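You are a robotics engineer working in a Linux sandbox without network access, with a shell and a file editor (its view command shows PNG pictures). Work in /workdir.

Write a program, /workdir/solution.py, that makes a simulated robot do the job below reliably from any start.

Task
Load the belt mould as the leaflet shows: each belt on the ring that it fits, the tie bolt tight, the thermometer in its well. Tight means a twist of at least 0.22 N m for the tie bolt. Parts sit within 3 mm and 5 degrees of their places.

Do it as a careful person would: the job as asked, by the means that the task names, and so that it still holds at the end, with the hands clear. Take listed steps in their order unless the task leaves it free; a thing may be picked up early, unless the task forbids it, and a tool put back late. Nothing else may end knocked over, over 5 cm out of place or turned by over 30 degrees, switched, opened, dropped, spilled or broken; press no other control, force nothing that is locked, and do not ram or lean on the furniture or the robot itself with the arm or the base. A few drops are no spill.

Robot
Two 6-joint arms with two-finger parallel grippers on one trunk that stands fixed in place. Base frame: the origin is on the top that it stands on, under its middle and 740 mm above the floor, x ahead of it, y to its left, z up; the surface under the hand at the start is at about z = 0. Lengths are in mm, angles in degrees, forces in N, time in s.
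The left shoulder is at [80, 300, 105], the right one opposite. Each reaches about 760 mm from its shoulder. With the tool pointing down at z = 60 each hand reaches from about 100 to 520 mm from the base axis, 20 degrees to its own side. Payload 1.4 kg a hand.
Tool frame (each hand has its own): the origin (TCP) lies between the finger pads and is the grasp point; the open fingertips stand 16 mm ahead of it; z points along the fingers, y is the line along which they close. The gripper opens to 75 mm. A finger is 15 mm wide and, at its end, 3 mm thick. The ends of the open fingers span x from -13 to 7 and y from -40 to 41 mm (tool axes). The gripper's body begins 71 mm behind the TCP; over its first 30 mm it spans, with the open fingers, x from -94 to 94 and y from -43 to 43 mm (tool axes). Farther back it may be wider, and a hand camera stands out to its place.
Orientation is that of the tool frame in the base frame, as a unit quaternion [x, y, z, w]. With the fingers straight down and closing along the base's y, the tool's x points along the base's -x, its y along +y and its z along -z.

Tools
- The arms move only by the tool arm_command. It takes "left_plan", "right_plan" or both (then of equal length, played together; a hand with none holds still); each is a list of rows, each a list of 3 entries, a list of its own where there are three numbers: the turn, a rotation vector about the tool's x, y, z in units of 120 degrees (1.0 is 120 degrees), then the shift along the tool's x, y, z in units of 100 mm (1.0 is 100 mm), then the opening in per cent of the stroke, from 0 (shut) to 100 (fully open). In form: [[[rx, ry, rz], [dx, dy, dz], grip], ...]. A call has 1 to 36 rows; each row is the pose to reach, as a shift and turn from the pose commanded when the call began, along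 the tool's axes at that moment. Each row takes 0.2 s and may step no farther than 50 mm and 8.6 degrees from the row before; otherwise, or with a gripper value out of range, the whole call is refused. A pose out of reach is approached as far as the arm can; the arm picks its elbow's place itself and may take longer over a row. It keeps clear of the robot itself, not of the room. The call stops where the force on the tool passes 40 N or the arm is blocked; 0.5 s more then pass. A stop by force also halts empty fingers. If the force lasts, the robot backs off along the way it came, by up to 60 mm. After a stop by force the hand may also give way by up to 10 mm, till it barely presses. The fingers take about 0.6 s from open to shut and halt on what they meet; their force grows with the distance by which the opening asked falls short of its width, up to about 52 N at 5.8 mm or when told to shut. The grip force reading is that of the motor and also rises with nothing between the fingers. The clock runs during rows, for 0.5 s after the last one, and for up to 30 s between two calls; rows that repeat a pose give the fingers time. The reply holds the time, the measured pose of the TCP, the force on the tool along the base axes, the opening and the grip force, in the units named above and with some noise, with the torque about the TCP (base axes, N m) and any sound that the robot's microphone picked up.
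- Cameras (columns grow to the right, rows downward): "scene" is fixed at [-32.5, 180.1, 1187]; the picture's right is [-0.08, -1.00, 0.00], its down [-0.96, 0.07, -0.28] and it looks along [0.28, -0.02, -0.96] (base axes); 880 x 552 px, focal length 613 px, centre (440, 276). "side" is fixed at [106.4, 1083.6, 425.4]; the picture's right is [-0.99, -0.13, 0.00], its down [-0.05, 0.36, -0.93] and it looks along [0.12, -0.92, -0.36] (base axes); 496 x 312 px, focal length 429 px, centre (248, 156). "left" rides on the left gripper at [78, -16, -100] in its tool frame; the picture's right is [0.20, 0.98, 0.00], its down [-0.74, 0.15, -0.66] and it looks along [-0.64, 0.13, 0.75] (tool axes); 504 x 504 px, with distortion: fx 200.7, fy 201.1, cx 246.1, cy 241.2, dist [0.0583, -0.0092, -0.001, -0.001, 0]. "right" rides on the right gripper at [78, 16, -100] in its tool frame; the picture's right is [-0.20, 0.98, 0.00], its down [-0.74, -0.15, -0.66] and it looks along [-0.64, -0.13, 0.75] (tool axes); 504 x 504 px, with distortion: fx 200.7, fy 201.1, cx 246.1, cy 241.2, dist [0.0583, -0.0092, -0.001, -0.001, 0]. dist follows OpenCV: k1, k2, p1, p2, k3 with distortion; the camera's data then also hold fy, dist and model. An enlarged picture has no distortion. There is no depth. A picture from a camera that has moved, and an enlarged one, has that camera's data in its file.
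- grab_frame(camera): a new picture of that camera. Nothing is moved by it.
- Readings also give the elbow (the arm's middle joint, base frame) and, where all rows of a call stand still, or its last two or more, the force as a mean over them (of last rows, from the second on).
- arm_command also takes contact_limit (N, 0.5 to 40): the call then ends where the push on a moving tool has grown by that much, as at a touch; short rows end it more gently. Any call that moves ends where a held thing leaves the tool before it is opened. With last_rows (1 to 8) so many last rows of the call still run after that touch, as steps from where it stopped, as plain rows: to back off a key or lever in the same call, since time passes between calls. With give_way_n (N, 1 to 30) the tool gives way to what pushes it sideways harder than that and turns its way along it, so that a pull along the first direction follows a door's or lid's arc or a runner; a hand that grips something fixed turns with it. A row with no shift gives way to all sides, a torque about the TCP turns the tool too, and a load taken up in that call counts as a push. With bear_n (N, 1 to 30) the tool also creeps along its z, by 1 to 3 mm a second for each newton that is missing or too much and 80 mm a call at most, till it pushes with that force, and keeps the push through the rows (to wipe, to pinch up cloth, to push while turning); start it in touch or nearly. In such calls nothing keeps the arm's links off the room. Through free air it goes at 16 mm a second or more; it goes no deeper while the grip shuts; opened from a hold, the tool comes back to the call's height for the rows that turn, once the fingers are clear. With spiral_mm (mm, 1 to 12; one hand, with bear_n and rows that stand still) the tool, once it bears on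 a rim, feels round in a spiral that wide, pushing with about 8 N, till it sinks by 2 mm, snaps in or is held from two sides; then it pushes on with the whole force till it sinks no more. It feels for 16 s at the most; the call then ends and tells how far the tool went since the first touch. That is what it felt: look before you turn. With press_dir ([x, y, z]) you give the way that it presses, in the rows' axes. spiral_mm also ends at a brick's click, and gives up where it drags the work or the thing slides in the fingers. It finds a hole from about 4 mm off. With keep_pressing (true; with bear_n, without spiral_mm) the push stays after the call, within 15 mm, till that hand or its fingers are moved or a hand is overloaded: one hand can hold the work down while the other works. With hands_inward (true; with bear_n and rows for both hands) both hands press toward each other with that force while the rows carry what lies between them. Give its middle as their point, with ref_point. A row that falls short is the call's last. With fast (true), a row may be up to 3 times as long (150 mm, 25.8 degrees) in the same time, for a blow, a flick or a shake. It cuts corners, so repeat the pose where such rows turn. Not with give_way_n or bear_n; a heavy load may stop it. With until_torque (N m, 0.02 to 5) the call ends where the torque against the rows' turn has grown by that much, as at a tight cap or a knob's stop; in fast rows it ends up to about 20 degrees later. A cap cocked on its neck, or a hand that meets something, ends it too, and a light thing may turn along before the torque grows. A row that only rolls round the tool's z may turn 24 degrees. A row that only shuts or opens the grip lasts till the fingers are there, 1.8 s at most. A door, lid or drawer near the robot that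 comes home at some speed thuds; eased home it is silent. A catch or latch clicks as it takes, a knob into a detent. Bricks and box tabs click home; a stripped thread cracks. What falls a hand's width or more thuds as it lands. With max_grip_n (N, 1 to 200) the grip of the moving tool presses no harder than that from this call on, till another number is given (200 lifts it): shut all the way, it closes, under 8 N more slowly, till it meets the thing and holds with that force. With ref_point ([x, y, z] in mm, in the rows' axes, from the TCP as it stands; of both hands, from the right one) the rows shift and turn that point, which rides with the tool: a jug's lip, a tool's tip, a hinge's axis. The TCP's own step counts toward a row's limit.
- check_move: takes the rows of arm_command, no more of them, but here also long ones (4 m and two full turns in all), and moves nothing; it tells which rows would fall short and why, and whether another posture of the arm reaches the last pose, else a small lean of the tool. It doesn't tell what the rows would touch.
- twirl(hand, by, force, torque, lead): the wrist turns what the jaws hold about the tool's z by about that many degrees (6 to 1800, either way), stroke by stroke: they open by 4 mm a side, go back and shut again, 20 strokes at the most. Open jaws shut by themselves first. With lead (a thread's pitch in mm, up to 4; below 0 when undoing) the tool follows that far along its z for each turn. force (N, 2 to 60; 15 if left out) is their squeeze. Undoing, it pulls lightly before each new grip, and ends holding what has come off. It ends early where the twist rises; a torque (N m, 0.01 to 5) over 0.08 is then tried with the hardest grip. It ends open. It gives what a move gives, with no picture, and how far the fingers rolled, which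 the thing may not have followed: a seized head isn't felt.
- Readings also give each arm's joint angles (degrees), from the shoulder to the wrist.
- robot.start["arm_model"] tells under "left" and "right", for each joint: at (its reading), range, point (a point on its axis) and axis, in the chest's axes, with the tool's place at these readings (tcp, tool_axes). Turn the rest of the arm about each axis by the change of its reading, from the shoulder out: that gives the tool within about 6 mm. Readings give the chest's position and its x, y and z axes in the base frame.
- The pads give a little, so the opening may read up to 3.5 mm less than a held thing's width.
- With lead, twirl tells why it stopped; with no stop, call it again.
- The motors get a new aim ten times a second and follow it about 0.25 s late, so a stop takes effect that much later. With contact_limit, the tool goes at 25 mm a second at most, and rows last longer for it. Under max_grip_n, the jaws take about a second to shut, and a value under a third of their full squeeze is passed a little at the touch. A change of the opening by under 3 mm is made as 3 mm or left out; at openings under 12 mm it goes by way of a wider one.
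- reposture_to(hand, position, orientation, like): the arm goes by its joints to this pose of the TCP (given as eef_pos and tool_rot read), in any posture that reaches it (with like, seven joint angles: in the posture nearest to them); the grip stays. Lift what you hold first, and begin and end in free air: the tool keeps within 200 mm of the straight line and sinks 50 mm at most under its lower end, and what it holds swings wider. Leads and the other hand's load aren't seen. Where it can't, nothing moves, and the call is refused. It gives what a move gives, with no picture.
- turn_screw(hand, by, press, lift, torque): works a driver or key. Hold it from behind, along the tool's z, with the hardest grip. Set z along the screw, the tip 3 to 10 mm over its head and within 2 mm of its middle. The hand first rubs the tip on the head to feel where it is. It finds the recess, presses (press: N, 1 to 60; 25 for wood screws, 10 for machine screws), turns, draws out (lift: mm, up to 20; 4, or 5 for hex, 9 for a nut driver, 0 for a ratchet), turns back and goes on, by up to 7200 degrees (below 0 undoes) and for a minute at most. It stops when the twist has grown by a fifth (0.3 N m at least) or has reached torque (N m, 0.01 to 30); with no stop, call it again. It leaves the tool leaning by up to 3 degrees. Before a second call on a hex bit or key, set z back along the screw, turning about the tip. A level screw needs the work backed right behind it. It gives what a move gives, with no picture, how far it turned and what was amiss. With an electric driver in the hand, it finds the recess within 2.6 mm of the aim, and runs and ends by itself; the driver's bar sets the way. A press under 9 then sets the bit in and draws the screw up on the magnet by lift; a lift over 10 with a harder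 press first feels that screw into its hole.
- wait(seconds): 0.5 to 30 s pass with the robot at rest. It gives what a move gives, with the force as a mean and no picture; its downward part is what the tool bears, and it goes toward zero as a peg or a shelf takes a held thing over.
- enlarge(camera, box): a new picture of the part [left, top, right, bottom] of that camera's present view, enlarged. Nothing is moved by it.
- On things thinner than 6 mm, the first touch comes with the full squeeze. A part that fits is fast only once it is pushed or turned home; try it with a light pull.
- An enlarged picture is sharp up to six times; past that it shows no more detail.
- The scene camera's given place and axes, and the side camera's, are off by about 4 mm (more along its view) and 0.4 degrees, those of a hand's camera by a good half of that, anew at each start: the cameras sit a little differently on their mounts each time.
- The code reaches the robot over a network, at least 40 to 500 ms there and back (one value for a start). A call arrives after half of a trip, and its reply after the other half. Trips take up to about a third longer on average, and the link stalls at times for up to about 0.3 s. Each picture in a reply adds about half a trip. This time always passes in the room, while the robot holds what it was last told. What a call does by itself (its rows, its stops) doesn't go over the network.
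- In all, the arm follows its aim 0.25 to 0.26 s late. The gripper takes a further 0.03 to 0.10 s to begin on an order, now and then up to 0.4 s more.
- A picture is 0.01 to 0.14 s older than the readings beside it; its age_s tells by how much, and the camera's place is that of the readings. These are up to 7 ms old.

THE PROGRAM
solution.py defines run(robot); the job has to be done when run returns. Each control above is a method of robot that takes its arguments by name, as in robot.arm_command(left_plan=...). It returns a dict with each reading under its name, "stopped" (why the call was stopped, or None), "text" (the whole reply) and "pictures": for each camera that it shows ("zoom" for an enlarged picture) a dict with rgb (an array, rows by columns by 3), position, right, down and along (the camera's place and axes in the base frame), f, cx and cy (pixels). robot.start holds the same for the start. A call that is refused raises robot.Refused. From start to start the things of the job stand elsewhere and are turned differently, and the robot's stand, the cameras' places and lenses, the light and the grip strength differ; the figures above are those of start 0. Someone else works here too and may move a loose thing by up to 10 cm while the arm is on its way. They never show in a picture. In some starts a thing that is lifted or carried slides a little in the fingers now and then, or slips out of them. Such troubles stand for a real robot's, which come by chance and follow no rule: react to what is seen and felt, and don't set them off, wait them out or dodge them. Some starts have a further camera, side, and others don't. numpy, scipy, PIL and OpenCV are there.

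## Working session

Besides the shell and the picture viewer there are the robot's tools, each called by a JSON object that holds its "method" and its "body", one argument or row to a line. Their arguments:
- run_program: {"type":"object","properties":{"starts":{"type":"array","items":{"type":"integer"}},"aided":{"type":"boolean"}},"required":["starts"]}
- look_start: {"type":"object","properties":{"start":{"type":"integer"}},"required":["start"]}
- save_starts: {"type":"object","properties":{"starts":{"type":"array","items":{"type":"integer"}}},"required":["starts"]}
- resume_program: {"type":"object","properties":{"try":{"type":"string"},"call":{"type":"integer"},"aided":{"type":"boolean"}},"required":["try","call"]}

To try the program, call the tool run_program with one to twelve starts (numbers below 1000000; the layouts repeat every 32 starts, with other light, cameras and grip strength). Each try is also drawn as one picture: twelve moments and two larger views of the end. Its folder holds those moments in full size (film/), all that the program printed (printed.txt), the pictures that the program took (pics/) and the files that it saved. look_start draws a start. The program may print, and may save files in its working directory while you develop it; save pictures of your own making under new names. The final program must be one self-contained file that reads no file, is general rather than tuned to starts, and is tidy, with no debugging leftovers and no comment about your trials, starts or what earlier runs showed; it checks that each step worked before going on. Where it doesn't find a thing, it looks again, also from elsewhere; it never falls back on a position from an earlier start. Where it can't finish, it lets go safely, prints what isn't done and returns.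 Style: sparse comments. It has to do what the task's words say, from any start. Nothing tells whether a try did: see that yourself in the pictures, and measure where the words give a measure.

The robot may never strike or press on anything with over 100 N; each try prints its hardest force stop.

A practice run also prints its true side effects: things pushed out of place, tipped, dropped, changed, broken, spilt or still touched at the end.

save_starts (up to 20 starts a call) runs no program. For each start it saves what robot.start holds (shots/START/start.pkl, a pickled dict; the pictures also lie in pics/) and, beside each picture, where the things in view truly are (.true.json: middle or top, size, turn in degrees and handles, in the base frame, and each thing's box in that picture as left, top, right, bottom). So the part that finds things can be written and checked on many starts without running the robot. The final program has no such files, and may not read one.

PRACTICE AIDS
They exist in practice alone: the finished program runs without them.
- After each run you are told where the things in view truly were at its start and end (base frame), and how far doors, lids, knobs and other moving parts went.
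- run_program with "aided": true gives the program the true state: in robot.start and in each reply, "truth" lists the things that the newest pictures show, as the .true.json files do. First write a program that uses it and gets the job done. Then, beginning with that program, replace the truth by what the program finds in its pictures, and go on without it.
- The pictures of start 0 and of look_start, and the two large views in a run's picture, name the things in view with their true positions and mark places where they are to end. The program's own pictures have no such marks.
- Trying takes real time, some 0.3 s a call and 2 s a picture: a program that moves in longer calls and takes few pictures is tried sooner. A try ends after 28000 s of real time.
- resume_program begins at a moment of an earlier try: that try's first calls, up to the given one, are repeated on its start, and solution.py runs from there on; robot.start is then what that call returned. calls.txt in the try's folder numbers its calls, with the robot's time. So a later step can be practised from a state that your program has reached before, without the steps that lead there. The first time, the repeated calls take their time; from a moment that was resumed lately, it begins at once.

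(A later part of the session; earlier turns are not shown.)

View /workdir/m.png

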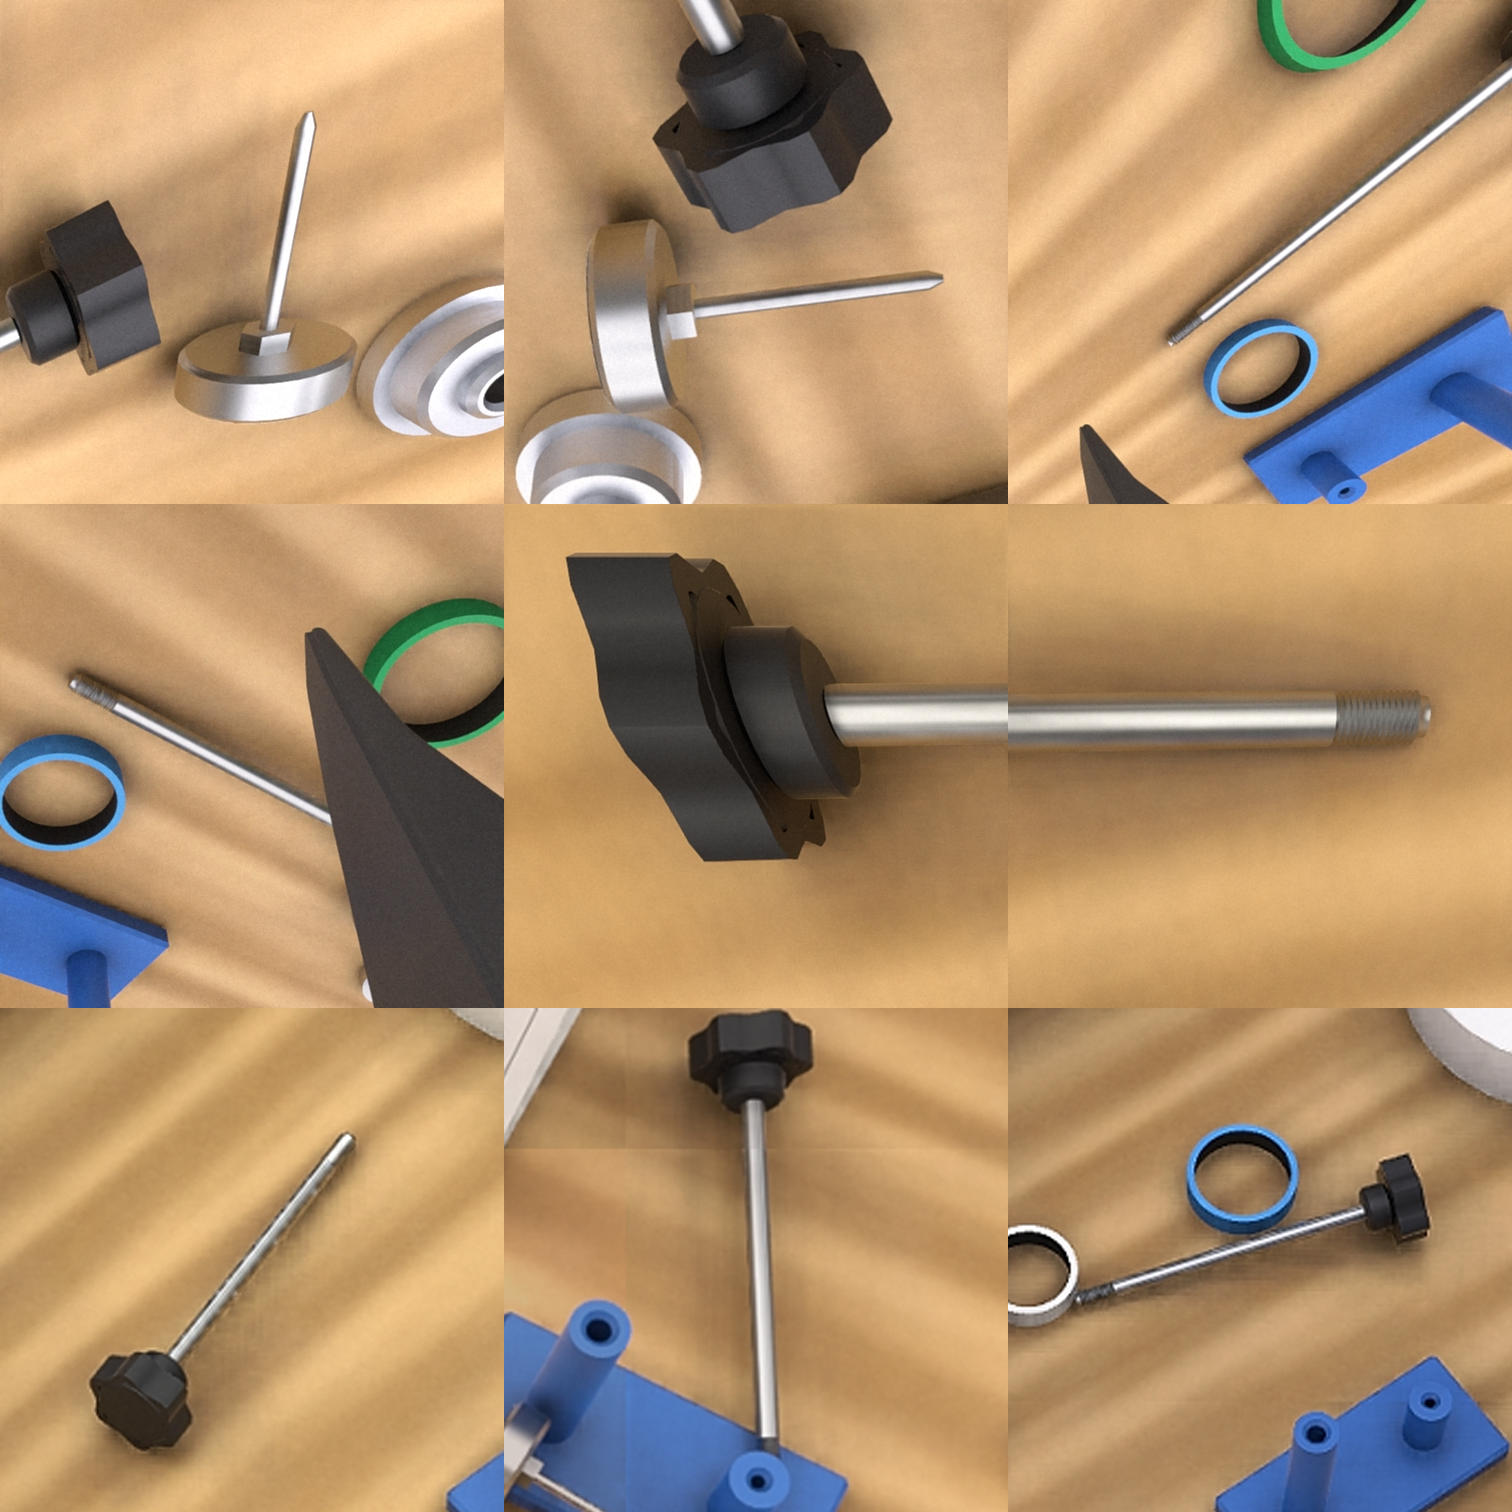

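```bash
cd /workdir; ls dev runs; wc -l dev/*.py; cat dev/p10_geom.py dev/p20_shapes.py
```

```text
dev:
base0.py
cal0.pkl
cal2.pkl
cal32.pkl
dims.py
dv.py
e1.py
e2.py
e3.py
e4.py
e5.py
k0.py
p10_geom.py
p20_shapes.py
p30_view.py
p35_find.py
p40_kin.py
p50_arm.py
t1.py
t10.py
t11.py
t12.py
t13.py
t14.py
t15.py
t16.py
t17.py
t18.py
t2.py
t3.py
t4.py
t5.py
t6.py
t7.py
t8.py
t9.py

runs:
001_start0
004_start0
005_start0
005_start2
005_start32
006_start17
007_start0
007_start2
008_start2
008_start32
009_start10
009_start14
009_start16
009_start20
009_start25
009_start27
009_start40
009_start7
   61 dev/base0.py
   52 dev/dims.py
   39 dev/dv.py
   22 dev/e1.py
   45 dev/e2.py
   21 dev/e3.py
   20 dev/e4.py
   21 dev/e5.py
   31 dev/k0.py
   90 dev/p10_geom.py
  168 dev/p20_shapes.py
  265 dev/p30_view.py
  173 dev/p35_find.py
   94 dev/p40_kin.py
  169 dev/p50_arm.py
    6 dev/t1.py
    7 dev/t10.py
   18 dev/t11.py
   19 dev/t12.py
   20 dev/t13.py
    9 dev/t14.py
    9 dev/t15.py
   17 dev/t16.py
   10 dev/t17.py
    8 dev/t18.py
   16 dev/t2.py
   37 dev/t3.py
   37 dev/t4.py
    3 dev/t5.py
   26 dev/t6.py
   15 dev/t7.py
   43 dev/t8.py
   11 dev/t9.py
 1582 total
"""Loads the belt mould: rings with their belts, cover, collar, tie bolt, thermometer."""
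import cv2
import numpy as np
from scipy import fft
from scipy.optimize import linear_sum_assignment
from scipy.sparse.csgraph import dijkstra
from scipy.spatial import ConvexHull
from scipy.spatial.transform import Rotation

UP = np.array([0.0, 0.0, 1.0])
inv = np.linalg.inv
norm = np.linalg.norm


# ---------------------------------------------------------------- geometry

def rx(a):
    c, s = np.cos(np.radians(a)), np.sin(np.radians(a))
    return np.array([[1, 0, 0], [0, c, -s], [0, s, c]])


def ry(a):
    c, s = np.cos(np.radians(a)), np.sin(np.radians(a))
    return np.array([[c, 0, s], [0, 1, 0], [-s, 0, c]])


def rz(a):
    c, s = np.cos(np.radians(a)), np.sin(np.radians(a))
    return np.array([[c, -s, 0], [s, c, 0], [0, 0, 1]])


def rot(vector):
    return Rotation.from_rotvec(vector, degrees=True).as_matrix()


def rotvec(R):
    return Rotation.from_matrix(R).as_rotvec(degrees=True)


def pose(R=np.eye(3), p=(0, 0, 0)):
    T = np.eye(4)
    T[:3, :3], T[:3, 3] = R, p
    return T


def shift(x=0.0, y=0.0, z=0.0):
    return pose(p=(x, y, z))


def apply(T, points):
    return np.asarray(points) @ T[:3, :3].T + T[:3, 3]


def about(R, point):
    return pose(R, point - R @ point)


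def unit(v):
    v = np.asarray(v, float)
    return v / np.maximum(norm(v, axis=-1, keepdims=True), 1e-12)


def angle(a, b):
    return np.degrees(np.arccos(np.clip(unit(a) @ unit(b), -1, 1)))


def bearing(v):
    return np.degrees(np.arctan2(v[1], v[0]))


def wrap(a):
    return (a + 180) % 360 - 180


def swing(a, b):
    """The least rotation that takes direction a to direction b."""
    axis = np.cross(a, b)
    if norm(axis) < 1e-9:
        axis = np.cross(a, [0.6, 0.8, 0.01])
    return rot(unit(axis) * angle(a, b))


def blend(A, B, t):
    R = A[:3, :3] @ rot(rotvec(A[:3, :3].T @ B[:3, :3]) * t)
    return pose(R, A[:3, 3] + (B[:3, 3] - A[:3, 3]) * t)


def gap(A, B):
    return norm(A[:3, 3] - B[:3, 3]), norm(rotvec(A[:3, :3].T @ B[:3, :3]))



# ---------------------------------------------------------------- shapes
# Each shape gives its edges, what it hides from an eye, and its distance from points.

class Lathe:
    """A solid of revolution about z, from its outline of (radius, height)."""

    def __init__(self, outline, faint=()):
        self.outline = np.array(outline, float)
        self.faint = faint
        self.radius, self.top = self.outline.max(0)
        self.foot = self.outline[:, 1].min()
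        self.centre = np.array([0, 0, (self.top + self.foot) / 2])
        self.bound = np.hypot(self.radius, (self.top - self.foot) / 2)
        size = ((self.top - self.foot) * 10 + 5, self.radius * 10 + 5)
        section = np.zeros(np.int32(size), np.uint8)
        cv2.fillPoly(section, [np.int32(np.round((self.outline - [0, self.foot]) * 10 + [0, 2]))], 1)
        self.section = cv2.erode(section, np.ones((3, 3), np.uint8)) > 0

    def inside(self, p):
        r = np.clip(np.hypot(p[..., 0], p[..., 1]) * 10 + 0.5, 0, self.section.shape[1] - 1)
        z = np.clip((p[..., 2] - self.foot) * 10 + 2.5, 0, self.section.shape[0] - 1)
        return self.section[z.astype(int), r.astype(int)]

    def hides(self, points, eye):
        ray = unit(eye - points)
        along = ((self.centre - points) * ray).sum(1)
        half = self.bound ** 2 - norm(points + along[:, None] * ray - self.centre, axis=1) ** 2
        half = np.sqrt(np.maximum(half, 0))
        near, far = np.maximum(along - half, 0.3), np.minimum(along + half, norm(eye - points, axis=1))
        hidden = np.zeros(len(points), bool)
        i = np.flatnonzero(far > near)
        t = near[i, None] + (far - near)[i, None] * np.linspace(0, 1, 48) ** 1.7
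        hidden[i] = self.inside(points[i, None] + t[..., None] * ray[i, None]).any(1)
        return hidden

    def edges(self, eye, step):
        points, tangents = [], []
        facing = np.arctan2(eye[1], eye[0])
        for i, (r, z) in enumerate(self.outline):
            if r > 0 and i not in self.faint:
                a = facing + np.linspace(0, 2 * np.pi, max(12, int(2 * np.pi * r / step)), endpoint=False)
                points.append(np.c_[r * np.cos(a), r * np.sin(a), np.full(len(a), z)])
                tangents.append(np.c_[-np.sin(a), np.cos(a), 0 * a])
            r2, z2 = self.outline[(i + 1) % len(self.outline)]
            if r == r2 and z2 - z > 2 and 0 < r < np.hypot(eye[0], eye[1]):
                h = np.linspace(z, z2, max(2, int((z2 - z) / step)) + 2)[1:-1]
                for a in facing + np.arccos(r / np.hypot(eye[0], eye[1])) * np.array([1, -1]):
                    points.append(np.c_[np.full(len(h), r * np.cos(a)), np.full(len(h), r * np.sin(a)), h])
                    tangents.append(np.tile(UP, (len(h), 1)))
        return np.vstack(points), np.vstack(tangents)

    def distance(self, p):
        side = np.roll(self.outline, -1, 0) - self.outline
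        d = np.stack([np.hypot(p[:, 0], p[:, 1]), p[:, 2]], -1)[:, None] - self.outline
        t = np.clip((d * side).sum(-1) / (side ** 2).sum(-1), 0, 1)
        return norm(d - t[..., None] * side, axis=-1).min(1) * np.where(self.inside(p), -1, 1)


class Hull:
    """A convex solid; its edges are those of the given chains of corners."""

    def __init__(self, corners, chains=()):
        corners = np.array(corners, float)
        self.planes = np.unique(ConvexHull(corners).equations.round(5), axis=0)
        self.lines = [(corners[i], corners[j]) for chain in chains for i, j in zip(chain, chain[1:])]
        self.centre = (corners.min(0) + corners.max(0)) / 2
        self.bound = norm(corners - self.centre, axis=1).max()

    def hides(self, points, eye):
        depth = points @ self.planes[:, :3].T + self.planes[:, 3] + 0.15
        rate = (eye - points) @ self.planes[:, :3].T + 1e-9
        enter = np.where(rate < 0, -depth / rate, 0).max(1, initial=0)
        leave = np.where(rate > 0, -depth / rate, 1).min(1, initial=1)
        return leave > enter

    def edges(self, eye, step):
        points, tangents = [], []
        for a, b in self.lines:
            t = np.linspace(0.06, 0.94, max(3, int(norm(b - a) / step / 1.5)))[:, None]
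            points.append(a + t * (b - a))
            tangents.append(np.tile(unit(b - a), (len(t), 1)))
        return np.vstack(points), np.vstack(tangents)

    def distance(self, p):
        return (p @ self.planes[:, :3].T + self.planes[:, 3]).max(1)


def block(length, width, height, bevel):
    """A box that stands on z = 0, with a bevel round its top."""
    levels = [(bevel, height), (0, height - bevel), (0, min(bevel, 1.0))]
    corners = [(i * (length / 2 - inset), j * (width / 2 - inset), z)
               for inset, z in levels for i, j in ((1, 1), (-1, 1), (-1, -1), (1, -1))]
    return Hull(corners, [(k, k + 1, k + 2, k + 3, k) for k in (0, 4, 8)])


class Body:
    """Shapes fixed to one another."""

    def __init__(self, *members):
        members = [m if isinstance(m, tuple) else (m, np.eye(4)) for m in members]
        self.members = [(shape, T, inv(T)) for shape, T in members]
        centres = np.array([apply(T, shape.centre) for shape, T in members])
        bounds = np.array([shape.bound for shape, _ in members])
        self.centre = centres[bounds.argmax()]
        self.bound = (norm(centres - self.centre, axis=1) + bounds).max()

    def hides(self, points, eye):
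        return np.any([shape.hides(apply(back, points), apply(back, eye)) for shape, _, back in self.members], 0)

    def edges(self, eye, step):
        found = [(shape.edges(apply(back, eye), step), T) for shape, T, back in self.members]
        return np.vstack([apply(T, p) for (p, _), T in found]), np.vstack([t @ T[:3, :3].T for (_, t), T in found])

    def distance(self, p):
        return np.min([shape.distance(apply(back, p)) for shape, _, back in self.members], 0)


def post(radius, foot, top):
    return Lathe([(0, foot), (radius, foot), (radius, top), (0, top)])


def spigot(z):
    return [(9, z), (9, z + 3.2), (7.4, z + 5), (6.25, z + 5), (4.75, z + 3)]


def ring(size):
    r = size / 2
    return Lathe([(4.75, 0), (r, 0.5), (r, 8), (r - 4, 8), (r - 4, 18.75), (r - 5.57, 21)] + spigot(21),
                 faint=(0, 3, 6))


def belt(size):
    return Lathe([(size / 2 - 3.3, 0), (size / 2, 0), (size / 2, 12), (size / 2 - 3.3, 12)])


def well(radius, foot, top, hole):
    return Lathe([(radius, foot), (radius, top - 1), (radius - 1, top), (hole + 2, top), (hole, top - 3),
                  (hole, foot)], faint=(5,))


WELL_AT = np.array([68.0, 0.0, 48.0])
COVER = Lathe([(4.75, 0), (19, 0.5), (19, 13), (18, 14)] + spigot(14), faint=(0, 4))
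COLLAR = Lathe([(4.75, 0), (14, 0.5), (14, 15), (13, 16), (6.75, 16), (4.75, 14)], faint=(0,))
BASE = Body(block(180, 120, 18, 2), Lathe([(4.75, 18)] + spigot(18), faint=(0,)),
            (well(10, 18, 48, 2.5), shift(WELL_AT[0])))
HOLDER = Body(block(130, 60, 12, 1.5), (well(10, 12, 90, 4.75), shift(-35)), (well(10, 12, 42, 2.5), shift(36)))
LEAFLET = Hull([(x, y, z) for y, z in ((-96, 0), (0, 264), (96, 0)) for x in (-210, 210)], [(0, 1, 3, 2, 0)])
ROLL = post(80, 0, 40)
CARTON = block(200, 140, 100, 1)
# The bolt and the thermometer have their origin at the tip and their z towards the head.
BOLT = Lathe([(0, 0), (2.8, 0), (4, 2.5), (4, 144), (10, 144), (11, 145), (11, 154), (19, 154), (19, 170),
              (0, 170)], faint=(4, 6))
THERMOMETER = Lathe([(0, 0), (1.9, 3), (1.9, 50.5), (5.5, 50.5), (5.5, 55.5), (17.5, 55.5), (19, 57), (19, 68),
                     (0, 68)], faint=(1, 2, 4))
FINGER = Hull([(-33.4, 0.7, -18.8), (-6.5, -0.4, 12.1), (5, 0.2, 14.5), (5.9, 2.6, 13.8), (6.2, 7.3, -13.5),
               (6.5, 0, -13), (6.5, 0, -45), (-55, 0, -45), (-6, 2.6, 12), (-55, 12, -45), (6.3, 12, -30)],
              [(0, 1, 2, 3, 4)])
FINGER_ROOT = Hull([(6.2, 7.3, -13.5), (6.5, 24.5, -55), (6.5, 0, -13.5), (6.5, 0, -71), (6.5, 27, -66),
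                    (-33, 0, -19), (-78, 0, -71), (-78, 26, -66), (-33, 7, -19)], [(0, 1)])
PALM = Hull([(x, y, z) for x in (-94, -12) for y in (-52, 52) for z in (-60, -200)])


def fingers(opening):
    mirror = pose(np.diag([1.0, -1.0, 1.0]))
    return Body(*[(shape, M @ shift(0, opening / 2))
                  for shape in (FINGER, FINGER_ROOT) for M in (np.eye(4), mirror)])
```

```bash
cd /workdir; cat dev/p30_view.py dev/p35_find.py
```

```text
# ---------------------------------------------------------------- pictures

def sample(image, px):
    flat = px.reshape(-1, 2).astype(np.float32)
    padded = np.resize(flat, (-(-len(flat) // 1024), 1024, 2))
    values = cv2.remap(image, padded, None, cv2.INTER_LINEAR)
    return values.reshape(-1, *image.shape[2:])[:len(flat)].reshape(*px.shape[:-1], *image.shape[2:])


class Edges:
    """The edges of a colour picture; ridges holds their direction as a doubled angle."""

    def __init__(self, rgb):
        self.rgb = np.ascontiguousarray(rgb)
        self.size = np.array(rgb.shape[1::-1])
        self.lab = cv2.cvtColor(self.rgb.astype(np.float32) / 255, cv2.COLOR_RGB2Lab)
        smooth = np.dstack([cv2.GaussianBlur(self.lab[..., i], (0, 0), s) * w
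                            for i, (s, w) in enumerate([(0.9, 1), (1.1, 0.7), (1.1, 0.7)])])
        self.gx = cv2.Scharr(smooth, -1, 1, 0, scale=1 / 32)
        self.gy = cv2.Scharr(smooth, -1, 0, 1, scale=1 / 32)
        total = np.ones((1, 3))
        a, b = cv2.transform(self.gx ** 2 - self.gy ** 2, total), cv2.transform(2 * self.gx * self.gy, total)
        power = cv2.magnitude(a, b) + 1e-9
        strength = np.sqrt(power)
        self.floor = float(np.clip(2.5 * np.median(strength[::3, ::3]), 0.45, 1.3))
        dx, dy = cv2.polarToCart(None, cv2.phase(a, b) / 2)
        x, y = np.meshgrid(*[np.arange(n, dtype=np.float32) for n in self.size], sparse=True)
        ahead = cv2.remap(strength, x + dx, y + dy, cv2.INTER_LINEAR)
        behind = cv2.remap(strength, x - dx, y - dy, cv2.INTER_LINEAR)
        weight = np.clip(strength / self.floor - 1, 0, 1) * (strength >= ahead) * (strength > behind)
        self.ridges = np.dstack([weight * a / power, weight * b / power])
        self.blurred = {}

    def oriented(self, sigma):
        if sigma not in self.blurred:
            self.blurred[sigma] = cv2.GaussianBlur(self.ridges, (0, 0), sigma) * np.float32(2.5 * sigma)
        return self.blurred[sigma]


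class View(Edges):
    """A picture with its camera's pose T, and the shapes known to stand in the way."""

    def __init__(self, picture):
        super().__init__(picture['rgb'])
        axes = np.array([picture['right'], picture['down'], picture['along']]).T
        self.T = self.told = pose(rot(rotvec(axes)), picture['position'])
        self.f = np.array([picture['f'], picture.get('fy', picture['f'])])
        self.c = np.array([picture['cx'], picture['cy']]) - 0.5
        self.dist = picture.get('dist')
        self.screens = []

    @property
    def eye(self):
        return self.T[:3, 3]

    def project(self, points):
        return project(self, apply(inv(self.T), points))

    def rays(self, px):
        xy = (np.asarray(px, float) - self.c) / self.f
        if self.dist is not None:
            flat = cv2.undistortPoints(xy.reshape(-1, 1, 2), np.eye(3), np.array(self.dist, float))
            xy = flat.reshape(xy.shape)
        return np.concatenate([xy, np.ones_like(xy[..., :1])], -1) @ self.T[:3, :3].T

    def ground(self, px, z=0.0):
        ray = self.rays(px)
        return self.eye + ray * ((z - self.eye[2]) / ray[..., 2:])

    def scale(self, point):
        """Pixels per mm at a point."""
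        return self.f[0] / max(apply(inv(self.T), point)[2], 20.0)

    def shows(self, points, screens=()):
        px = self.project(points)
        seen = ((px > 3) & (px < self.size - 4)).all(-1) & ((points - self.eye) @ self.T[:3, 2] > 10)
        for screen, S in self.screens + list(screens):
            seen &= ~screen.hides(apply(inv(S), points), apply(inv(S), self.eye))
        return seen

    def edge_offsets(self, px, normals, reach):
        """How far along each normal the nearest clear edge lies (nan where there is none)."""
        steps = np.arange(-np.ceil(reach) - 1, np.ceil(reach) + 1.1, 0.5)
        at = px[:, None] + steps[:, None] * normals[:, None]
        gx, gy = sample(self.gx, at), sample(self.gy, at)
        nx, ny = normals[:, 0, None, None], normals[:, 1, None, None]
        across, lengthwise = norm(gx * nx + gy * ny, axis=2), norm(gy * nx - gx * ny, axis=2)
        left, mid, right = across[:, :-4], across[:, 2:-2], across[:, 4:]
        peak = (mid >= across[:, 1:-3]) & (mid > across[:, 3:-1]) & (mid > self.floor)
        peak &= lengthwise[:, 2:-2] < 0.6 * mid
        merit = peak * np.minimum(mid / self.floor, 4) ** 0.5 * np.exp(-(steps[2:-2] / reach) ** 2 * 2)
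        best = np.arange(len(px)), merit.argmax(1)
        bend = np.minimum(left[best] - 2 * mid[best] + right[best], -1e-6)
        fine = np.clip(0.5 * (left[best] - right[best]) / bend, -0.5, 0.5)
        return np.where(merit[best] > 0, steps[2:-2][best[1]] + fine, np.nan)


def project(lens, p):
    xy = p[..., :2] / np.maximum(p[..., 2:], 1.0)
    if lens.dist is not None:
        k1, k2, p1, p2, k3 = lens.dist
        xy = np.clip(xy, -2, 2)
        x, y, r2 = xy[..., 0], xy[..., 1], np.minimum((xy ** 2).sum(-1), 4.0)
        k = 1 + r2 * (k1 + r2 * (k2 + r2 * k3))
        xy = np.stack([x * k + 2 * p1 * x * y + p2 * (r2 + 2 * x * x),
                       y * k + 2 * p2 * x * y + p1 * (r2 + 2 * y * y)], -1)
    return xy * lens.f + lens.c


class Contour:
    """The visible edges of a shape at pose T in one view, as points in the base frame."""

    def __init__(self, view, shape, T, screens=(), spacing=5.0, most=700):
        self.view = view
        eye = apply(inv(T), view.eye)
        p, t = shape.edges(eye, max(spacing / view.scale(T[:3, 3]), 0.6))
        keep = np.linspace(0, len(p) - 1, min(len(p), 2 * most)).astype(int)
        keep = keep[~shape.hides(p[keep], eye)]
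        self.whole = max(len(keep), 1)
        p, t = apply(T, p[keep]), t[keep] @ T[:3, :3].T
        keep = view.shows(p, screens)
        self.points, self.px = p[keep], view.project(p[keep])
        along = unit(view.project(self.points + 0.1 * t[keep]) - self.px)
        self.normals = np.c_[-along[:, 1], along[:, 0]]
        self.double = np.c_[self.normals[:, 0] ** 2 - self.normals[:, 1] ** 2,
                            2 * self.normals[:, 0] * self.normals[:, 1]].astype(np.float32)
        self.share = len(self.points) / self.whole

    def scores(self, px, sigma, every=1):
        """How well the picture's edges match, for many placings px of these points."""
        match = (sample(self.view.oriented(sigma), px) * self.double[::every]).sum(-1)
        return np.clip(match, -0.3, 1.0).mean(-1)

    def support(self, reach=1.3):
        if not len(self.px):
            return 0.0
        return float(np.mean(np.abs(self.view.edge_offsets(self.px, self.normals, reach + 1)) < reach))


def freedom(shifts, turns=(0, 0, 0), axes=np.eye(3)):
    """Rows of likely motions (mm, degrees) along and about the given axes."""
    rows = [np.r_[axes[:, i] * s, 0, 0, 0] for i, s in enumerate(shifts) if s]
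    rows += [np.r_[0, 0, 0, axes[:, i] * s] for i, s in enumerate(turns) if s]
    return np.array(rows)


def moved(points, motions, pivot):
    R = Rotation.from_rotvec(motions[:, 3:], degrees=True).as_matrix()
    return (points - pivot) @ R.transpose(0, 2, 1) + pivot + motions[:, None, :3]


def displaced(T, motion, pivot):
    return shift(*motion[:3]) @ about(rot(motion[3:]), pivot) @ T


class Fit:
    """A shape's pose found from the edges in one or more views."""

    def __init__(self, views, shape, T, free, screens=(), pivot=None, search=True):
        self.views, self.shape, self.free, self.screens = views, shape, free, screens
        self.pivot = T[:3, 3].copy() if pivot is None else pivot
        self.start = self.T = T
        self.support = self.share = 0.0
        self.sigma = np.ones(len(free))
        seeds = self.search() if search else [np.zeros(len(free))]
        for x in seeds:
            found = self.refine(x)
            if found and found[0] * found[1] ** 0.3 > self.support * self.share ** 0.3:
                self.support, self.share, self.x, self.sigma = found
                self.T = self.at(self.x)

    def at(self, x):
        return displaced(self.start, x @ self.free, self.pivot)

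    def contours(self, x, **options):
        found = [Contour(v, self.shape, self.at(x), self.screens, **options) for v in self.views]
        return [c for c in found if len(c.px) >= 8]

    def placed(self, contour, x, xs, every=1):
        rest = apply(self.start @ inv(self.at(x)), contour.points[::every])
        return contour.view.project(moved(rest, xs @ self.free, self.pivot))

    def search(self):
        """Particles over the free motions, on ever sharper edges; gives a few distinct poses."""
        n = len(self.free)
        x = np.zeros(n)
        contours = self.contours(x, most=250)
        if not contours:
            return []
        slopes = []
        for c in contours:
            px = self.placed(c, x, np.vstack([x, 0.01 * np.eye(n)]))
            slopes.append(((px[1:] - px[0]) * c.normals).sum(-1).T * 100)
        slopes = np.vstack(slopes)
        stiffness = slopes.T @ slopes / len(slopes)
        widest = np.sqrt(np.linalg.eigvalsh(stiffness)[-1])
        blurs = [s for s in (12.0, 8.0, 5.0, 3.0) if s < widest / 2.5] + [2.0, 1.3]
        random = np.random.default_rng(0)
        xs = random.normal(size=(4000, n))
        xs[0] = 0
        for level, blur in enumerate(blurs):
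            jitter = np.linalg.cholesky(inv(stiffness / blur ** 2 + 4 * np.eye(n)))
            if level:
                x = xs[0]
                contours = self.contours(x, most=250) or contours
            for _ in range(3):
                every = 2 if len(xs) > 2000 else 1
                merit = sum(c.scores(self.placed(c, x, xs, every), blur, every) for c in contours)
                merit = merit / len(contours) - 0.006 * (xs ** 2).sum(1)
                elite = self.distinct(xs[np.argsort(-merit)[:300]], stiffness, 0.8 * blur, 24)
                children = np.repeat(elite, 24, 0)
                xs = np.vstack([elite, children + random.normal(size=children.shape) @ jitter.T * 0.7])
        return self.distinct(elite, stiffness, 2.0, 3)

    @staticmethod
    def distinct(xs, stiffness, apart, most):
        kept = []
        while len(xs) and len(kept) < most:
            kept.append(xs[0])
            d = xs - xs[0]
            xs = xs[((d @ stiffness) * d).sum(1) > apart ** 2]
        return np.array(kept)

    def refine(self, x):
        n = len(x)
        for reach in (3.5, 2.5, 2.0, 1.5):
            contours = self.contours(x)
            if not contours:
                return None
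            J, offsets = [], []
            for c in contours:
                px = self.placed(c, x, x + np.vstack([np.zeros(n), 0.01 * np.eye(n)]))
                J.append(((px[1:] - px[0]) * c.normals).sum(-1).T * 100)
                offsets.append(c.view.edge_offsets(c.px, c.normals, reach))
            J, offsets = np.vstack(J), np.concatenate(offsets)
            J, offsets = J[~np.isnan(offsets)], offsets[~np.isnan(offsets)]
            step = np.zeros(n)
            for _ in range(4):
                weight = 1 / (1 + ((offsets - J @ step) / (0.35 * reach)) ** 2) ** 2 * 0.3
                H = (J.T * weight) @ J + np.eye(n)
                step = np.linalg.solve(H, (J.T * weight) @ offsets - x)
            x = x + step
        contours = self.contours(x)
        if not contours:
            return None
        support = np.average([c.support() for c in contours], weights=[len(c.px) for c in contours])
        return support, max(c.share for c in contours), x, np.sqrt(np.diag(inv(H)))



def stitched(wide, tiles, zoom):
    """One large picture from enlarged parts of a wide one."""
    size = np.int32(np.array(wide['rgb'].shape[1::-1]) * zoom)
    whole = dict(wide, f=wide['f'] * zoom, cx=wide['cx'] * zoom, cy=wide['cy'] * zoom)
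    whole['rgb'] = cv2.resize(wide['rgb'], tuple(size), interpolation=cv2.INTER_CUBIC)
    for tile in tiles:
        k = whole['f'] / tile['f']
        M = np.array([[k, 0, whole['cx'] - 0.5 - k * (tile['cx'] - 0.5)],
                      [0, k, whole['cy'] - 0.5 - k * (tile['cy'] - 0.5)]])
        inside = cv2.warpAffine(np.ones(tile['rgb'].shape[:2], np.uint8), M, tuple(size), flags=cv2.INTER_NEAREST)
        part = cv2.warpAffine(tile['rgb'], M, tuple(size), flags=cv2.INTER_CUBIC, borderMode=cv2.BORDER_REPLICATE)
        gain = np.divide(cv2.mean(whole['rgb'], inside)[:3], cv2.mean(part, inside)[:3])
        cv2.copyTo(cv2.transform(part, np.diag(gain)), inside, whole['rgb'])
    return whole


# ---------------------------------------------------------------- finding things

SIZES = (60, 54, 48, 42, 36)
ROUND = {f'{kind} {size}': make(size) for size in SIZES for kind, make in (('ring', ring), ('belt', belt))}
ROUND.update(cover=COVER, collar=COLLAR)
SHAPES = dict(ROUND, base=BASE, holder=HOLDER, bolt=BOLT, thermometer=THERMOMETER, leaflet=LEAFLET, roll=ROLL)
RODS = ('bolt', 'thermometer')
ON_DIAL = pose(rx(180), (0, 0, 68))
ON_TABLE = freedom((5, 5, 0))

# Where to look (radius, height) and the ranges of lightness, chroma and hue to be seen there.
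PAINTS = {f'ring {size}': ((size / 4 + 2, 21), (45, 101), (0, 20), None) for size in SIZES}
PAINTS.update({'belt 60': ((28.4, 12), (20, 95), (22, 130), (120, 175)),
               'belt 54': ((25.4, 12), (20, 95), (18, 130), (220, 300)),
               'belt 48': ((22.4, 12), (50, 101), (0, 24), None),
               'belt 42': ((19.4, 12), (15, 85), (30, 130), (10, 52)),
               'belt 36': ((16.4, 12), (35, 95), (40, 130), (45, 80)),
               'cover': ((14, 14), (0, 62), (0, 20), None),
               'collar': ((10, 16), (35, 101), (32, 130), (65, 105)),
               'bolt': ((17, 162), (0, 45), (0, 22), None),
               'thermometer': ((12, 56), (25, 101), (0, 28), None),
               'base': ((40, 18), (10, 80), (0, 20), None),
               'holder': ((20, 12), (15, 90), (20, 130), (235, 310)),
               'roll': ((50, 40), (60, 101), (0, 20), None)})


def colourful(lab):
    """True on the wooden top and other coloured things, false on paper, metal and the robot."""
    return (np.hypot(lab[..., 1], lab[..., 2]) > 18) & (lab[..., 0] > 22)


def painted(view, name, T):
    (radius, z), *ranges = PAINTS[name]
    a = np.linspace(0, 2 * np.pi, 24, endpoint=False)
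    points = apply(T, np.c_[radius * np.cos(a), radius * np.sin(a), np.full(24, z)])
    lab = sample(view.lab, view.project(points))[view.shows(points)]
    values = lab[:, 0], np.hypot(lab[:, 1], lab[:, 2]), np.degrees(np.arctan2(lab[:, 2], lab[:, 1])) % 360
    right = np.all([(span[0] <= v) & (v <= span[1]) for v, span in zip(values, ranges) if span], 0)
    return right.sum() > 0.4 * len(right)


def merit(view, name, fit):
    """How well a fit stands for the named thing: by its edges, its colour and the table round it."""
    contour = Contour(view, fit.shape, fit.T, most=150)
    if len(contour.px) < 8:
        return 0.0
    aside = contour.normals * (1.5 + 3 * view.scale(fit.T[:3, 3]))
    px = np.vstack([contour.px + aside, contour.px - aside])
    points = view.ground(px, -1.0)
    around = px[view.shows(points, [(fit.shape, fit.T)])]
    table = colourful(sample(view.lab, around)).mean() if len(around) else 0
    return fit.support * fit.share ** 0.3 * min(1, 0.45 + 0.65 * table) * (1 if painted(view, name, fit.T) else 0.6)


def circle(radius):
    outward = np.exp(2j * np.pi * np.arange(60) / 60)
    return radius * outward, outward


def strokes(*lines):
    """Points and outward normals (as complex numbers) of clockwise lines (x, y, x, y), mirrored in x."""
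    parts = [np.linspace(a + 1j * b, c + 1j * d, int(np.hypot(c - a, d - b) / 2.5) + 2) for a, b, c, d in lines]
    points = np.concatenate(parts)
    outward = np.concatenate([1j * np.exp(1j * np.angle(np.gradient(p))) for p in parts])
    return np.r_[points, points.conj()], np.r_[outward, outward.conj()]


def rectangle(length, width):
    x, y = length / 2, width / 2
    return strokes((-x, 0, -x, y), (-x, y, x, y), (x, y, x, 0))


def lying(middle, height, incline):
    """The pose of a rod that lies along x, given a point of its axis and how its head is raised."""
    return shift(z=height) @ pose(ry(90 - incline)) @ shift(z=-middle)


class Overhead:
    """A view laid out flat on the table, in which outlines are sought."""

    def __init__(self, view, low, high):
        self.low = np.array(low, float)
        x, y = np.meshgrid(np.arange(low[0], high[0], 4.0), np.arange(low[1], high[1], 4.0))
        points = np.stack([x + 1.5, y + 1.5, np.full_like(x, 13)], -1)
        px = cv2.resize(view.project(points).astype(np.float32), None, fx=4, fy=4)
        flat = Edges(cv2.remap(view.rgb, px, None, cv2.INTER_LINEAR, borderMode=cv2.BORDER_REPLICATE))
        seen = view.shows(points.reshape(-1, 3)).reshape(x.shape).astype(np.float32)
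        table = cv2.GaussianBlur(colourful(flat.lab).astype(np.float32), (0, 0), 0.8)
        self.spectra = {}
        for cell, blur in ((2, 1.6), (4, 4.0)):
            mask = cv2.resize(seen, None, fx=4 / cell, fy=4 / cell)
            field = flat.oriented(blur)[::cell, ::cell] @ np.complex64([1, 1j])
            layers = np.array([field / np.maximum(np.abs(field), 1), table[::cell, ::cell] - 0.5]) * mask
            self.spectra[cell] = fft.fft2(layers, [fft.next_fast_len(n + 100 // cell) for n in mask.shape])

    def matches(self, outlines, yaws, cell, most, apart, grey=False):
        """The best places (pose, number of the outline) of any of the outlines."""
        spectra = self.spectra[cell]
        best, which = np.zeros(spectra.shape[1:], np.float32), np.zeros(spectra.shape[1:], int)
        trials = [(i, yaw) for i in range(len(outlines)) for yaw in yaws]
        for k, (i, yaw) in enumerate(trials):
            points, outward = np.array(outlines[i]) * np.exp(1j * np.radians(yaw))
            kernel = np.zeros(spectra.shape, np.complex64)
            for layer, offset, weight in ((0, 0, outward ** 2), (1, 3 * cell, 0.4), (1, -cell, -0.6 * grey)):
                at = (points + offset * outward) / cell
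                np.add.at(kernel[layer], (np.rint(at.imag).astype(int), np.rint(at.real).astype(int)), weight)
            score = fft.ifft2((spectra * fft.fft2(kernel).conj()).sum(0)).real / len(points)
            which[score > best] = k
            best = np.maximum(best, score)
        found = []
        while len(found) < most and best.max() > 0.3:
            row, column = np.unravel_index(best.argmax(), best.shape)
            i, yaw = trials[which[row, column]]
            found.append((pose(rz(yaw), (*(self.low + [column * cell, row * cell]), 0)), i))
            cv2.circle(best, (int(column), int(row)), int(apart / cell), 0, -1)
        return found


def glance(view, name, T, span):
    """A quick match of a thing near the pose T: its score and its pose."""
    contour = Contour(view, SHAPES[name], T, most=80)
    if contour.share < 0.45:
        return 0.0, T
    offsets = np.mgrid[-span:span + 1:1.25, -span:span + 1:1.25, 0:1].reshape(3, -1).T
    middle = contour.points.mean(0)
    steps = view.project(middle + offsets) - view.project(middle)
    scores = contour.scores(contour.px + steps[:, None], max(1.3, round(view.scale(middle))))
    T = shift(*offsets[scores.argmax()]) @ T
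    return scores.max() * (1 if painted(view, name, T) else 0.5), T


def rod_freedom(T, reach=4.0, turn=6.0):
    along = unit(T[:3, 2] * [1, 1, 0])
    return freedom((reach, reach, 3), (0, turn, turn), np.c_[along, np.cross(UP, along), UP])


def detect(view, names, low=(-250, -830), high=(880, 830)):
    """Candidates (merit, name, pose) for the named things within a part of the table, best first."""
    overhead = Overhead(view, low, high)
    found = []

    def weigh(name, poses, free, span, count):
        shape = SHAPES[name]
        guesses = sorted((glance(view, name, T, span) for T in poses), key=lambda guess: -guess[0])
        for T in [T for score, T in guesses[:count] if score > 0.15]:
            moves = rod_freedom(T) if free is None else free
            fit = Fit([view], shape, T, moves, pivot=apply(T, shape.centre), search=free is None)
            found.append((merit(view, name, fit), name, fit.T))

    radii = np.arange(12.5, 31, 1.5)
    circles = overhead.matches([circle(r) for r in radii], [0], 2, 45, 12)
    for name in [name for name in names if name in ROUND or name == 'thermometer']:
        rest = ON_DIAL if name == 'thermometer' else np.eye(4)
        weigh(name, [T @ rest for T, i in circles if -7.5 < radii[i] - SHAPES[name].radius < 3], ON_TABLE, 10, 3)
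    for name, outline in (('base', rectangle(178, 118)), ('holder', rectangle(129, 59))):
        if name in names:
            places = overhead.matches([outline], range(0, 180, 5), 4, 6, 25, grey=name == 'base')
            poses = [T @ pose(rz(yaw)) for T, _ in places for yaw in (-2, 0, 2, 178, 180, 182)]
            weigh(name, poses, freedom((4, 4, 0), (0, 0, 2.5)), 8, 6)
    if 'roll' in names:
        weigh('roll', [T for T, _ in overhead.matches([circle(82)], [0], 4, 4, 30)], ON_TABLE, 28, 2)
    rods = {'bolt': (strokes((-80, 4, 55, 4), (68, 8, 68, 18), (70, 19, 84, 19), (85, 18, 85, 0)), 4,
                     [lying(85, 12, 6), lying(85, 18, 9), lying(85, 17, 1)]),
            'thermometer': (strokes((-30, 1.9, 12, 1.9), (20, 6, 20, 18), (22, 19, 33, 19), (35, 18, 35, 0)), 10,
                            [lying(34, 12, 19), lying(34, 20, 0), lying(34, 16, 10)])}
    for name, (outline, step, rests) in rods.items():
        if name in names:
            places = overhead.matches([outline], range(0, 360, step), 2, 16, 10, grey=True)
            weigh(name, [T @ pose(rz(yaw)) @ rest for T, _ in places for yaw in (0, 180) for rest in rests],
                  None, 10, 5)
    return sorted(found, key=lambda candidate: -candidate[0])
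```

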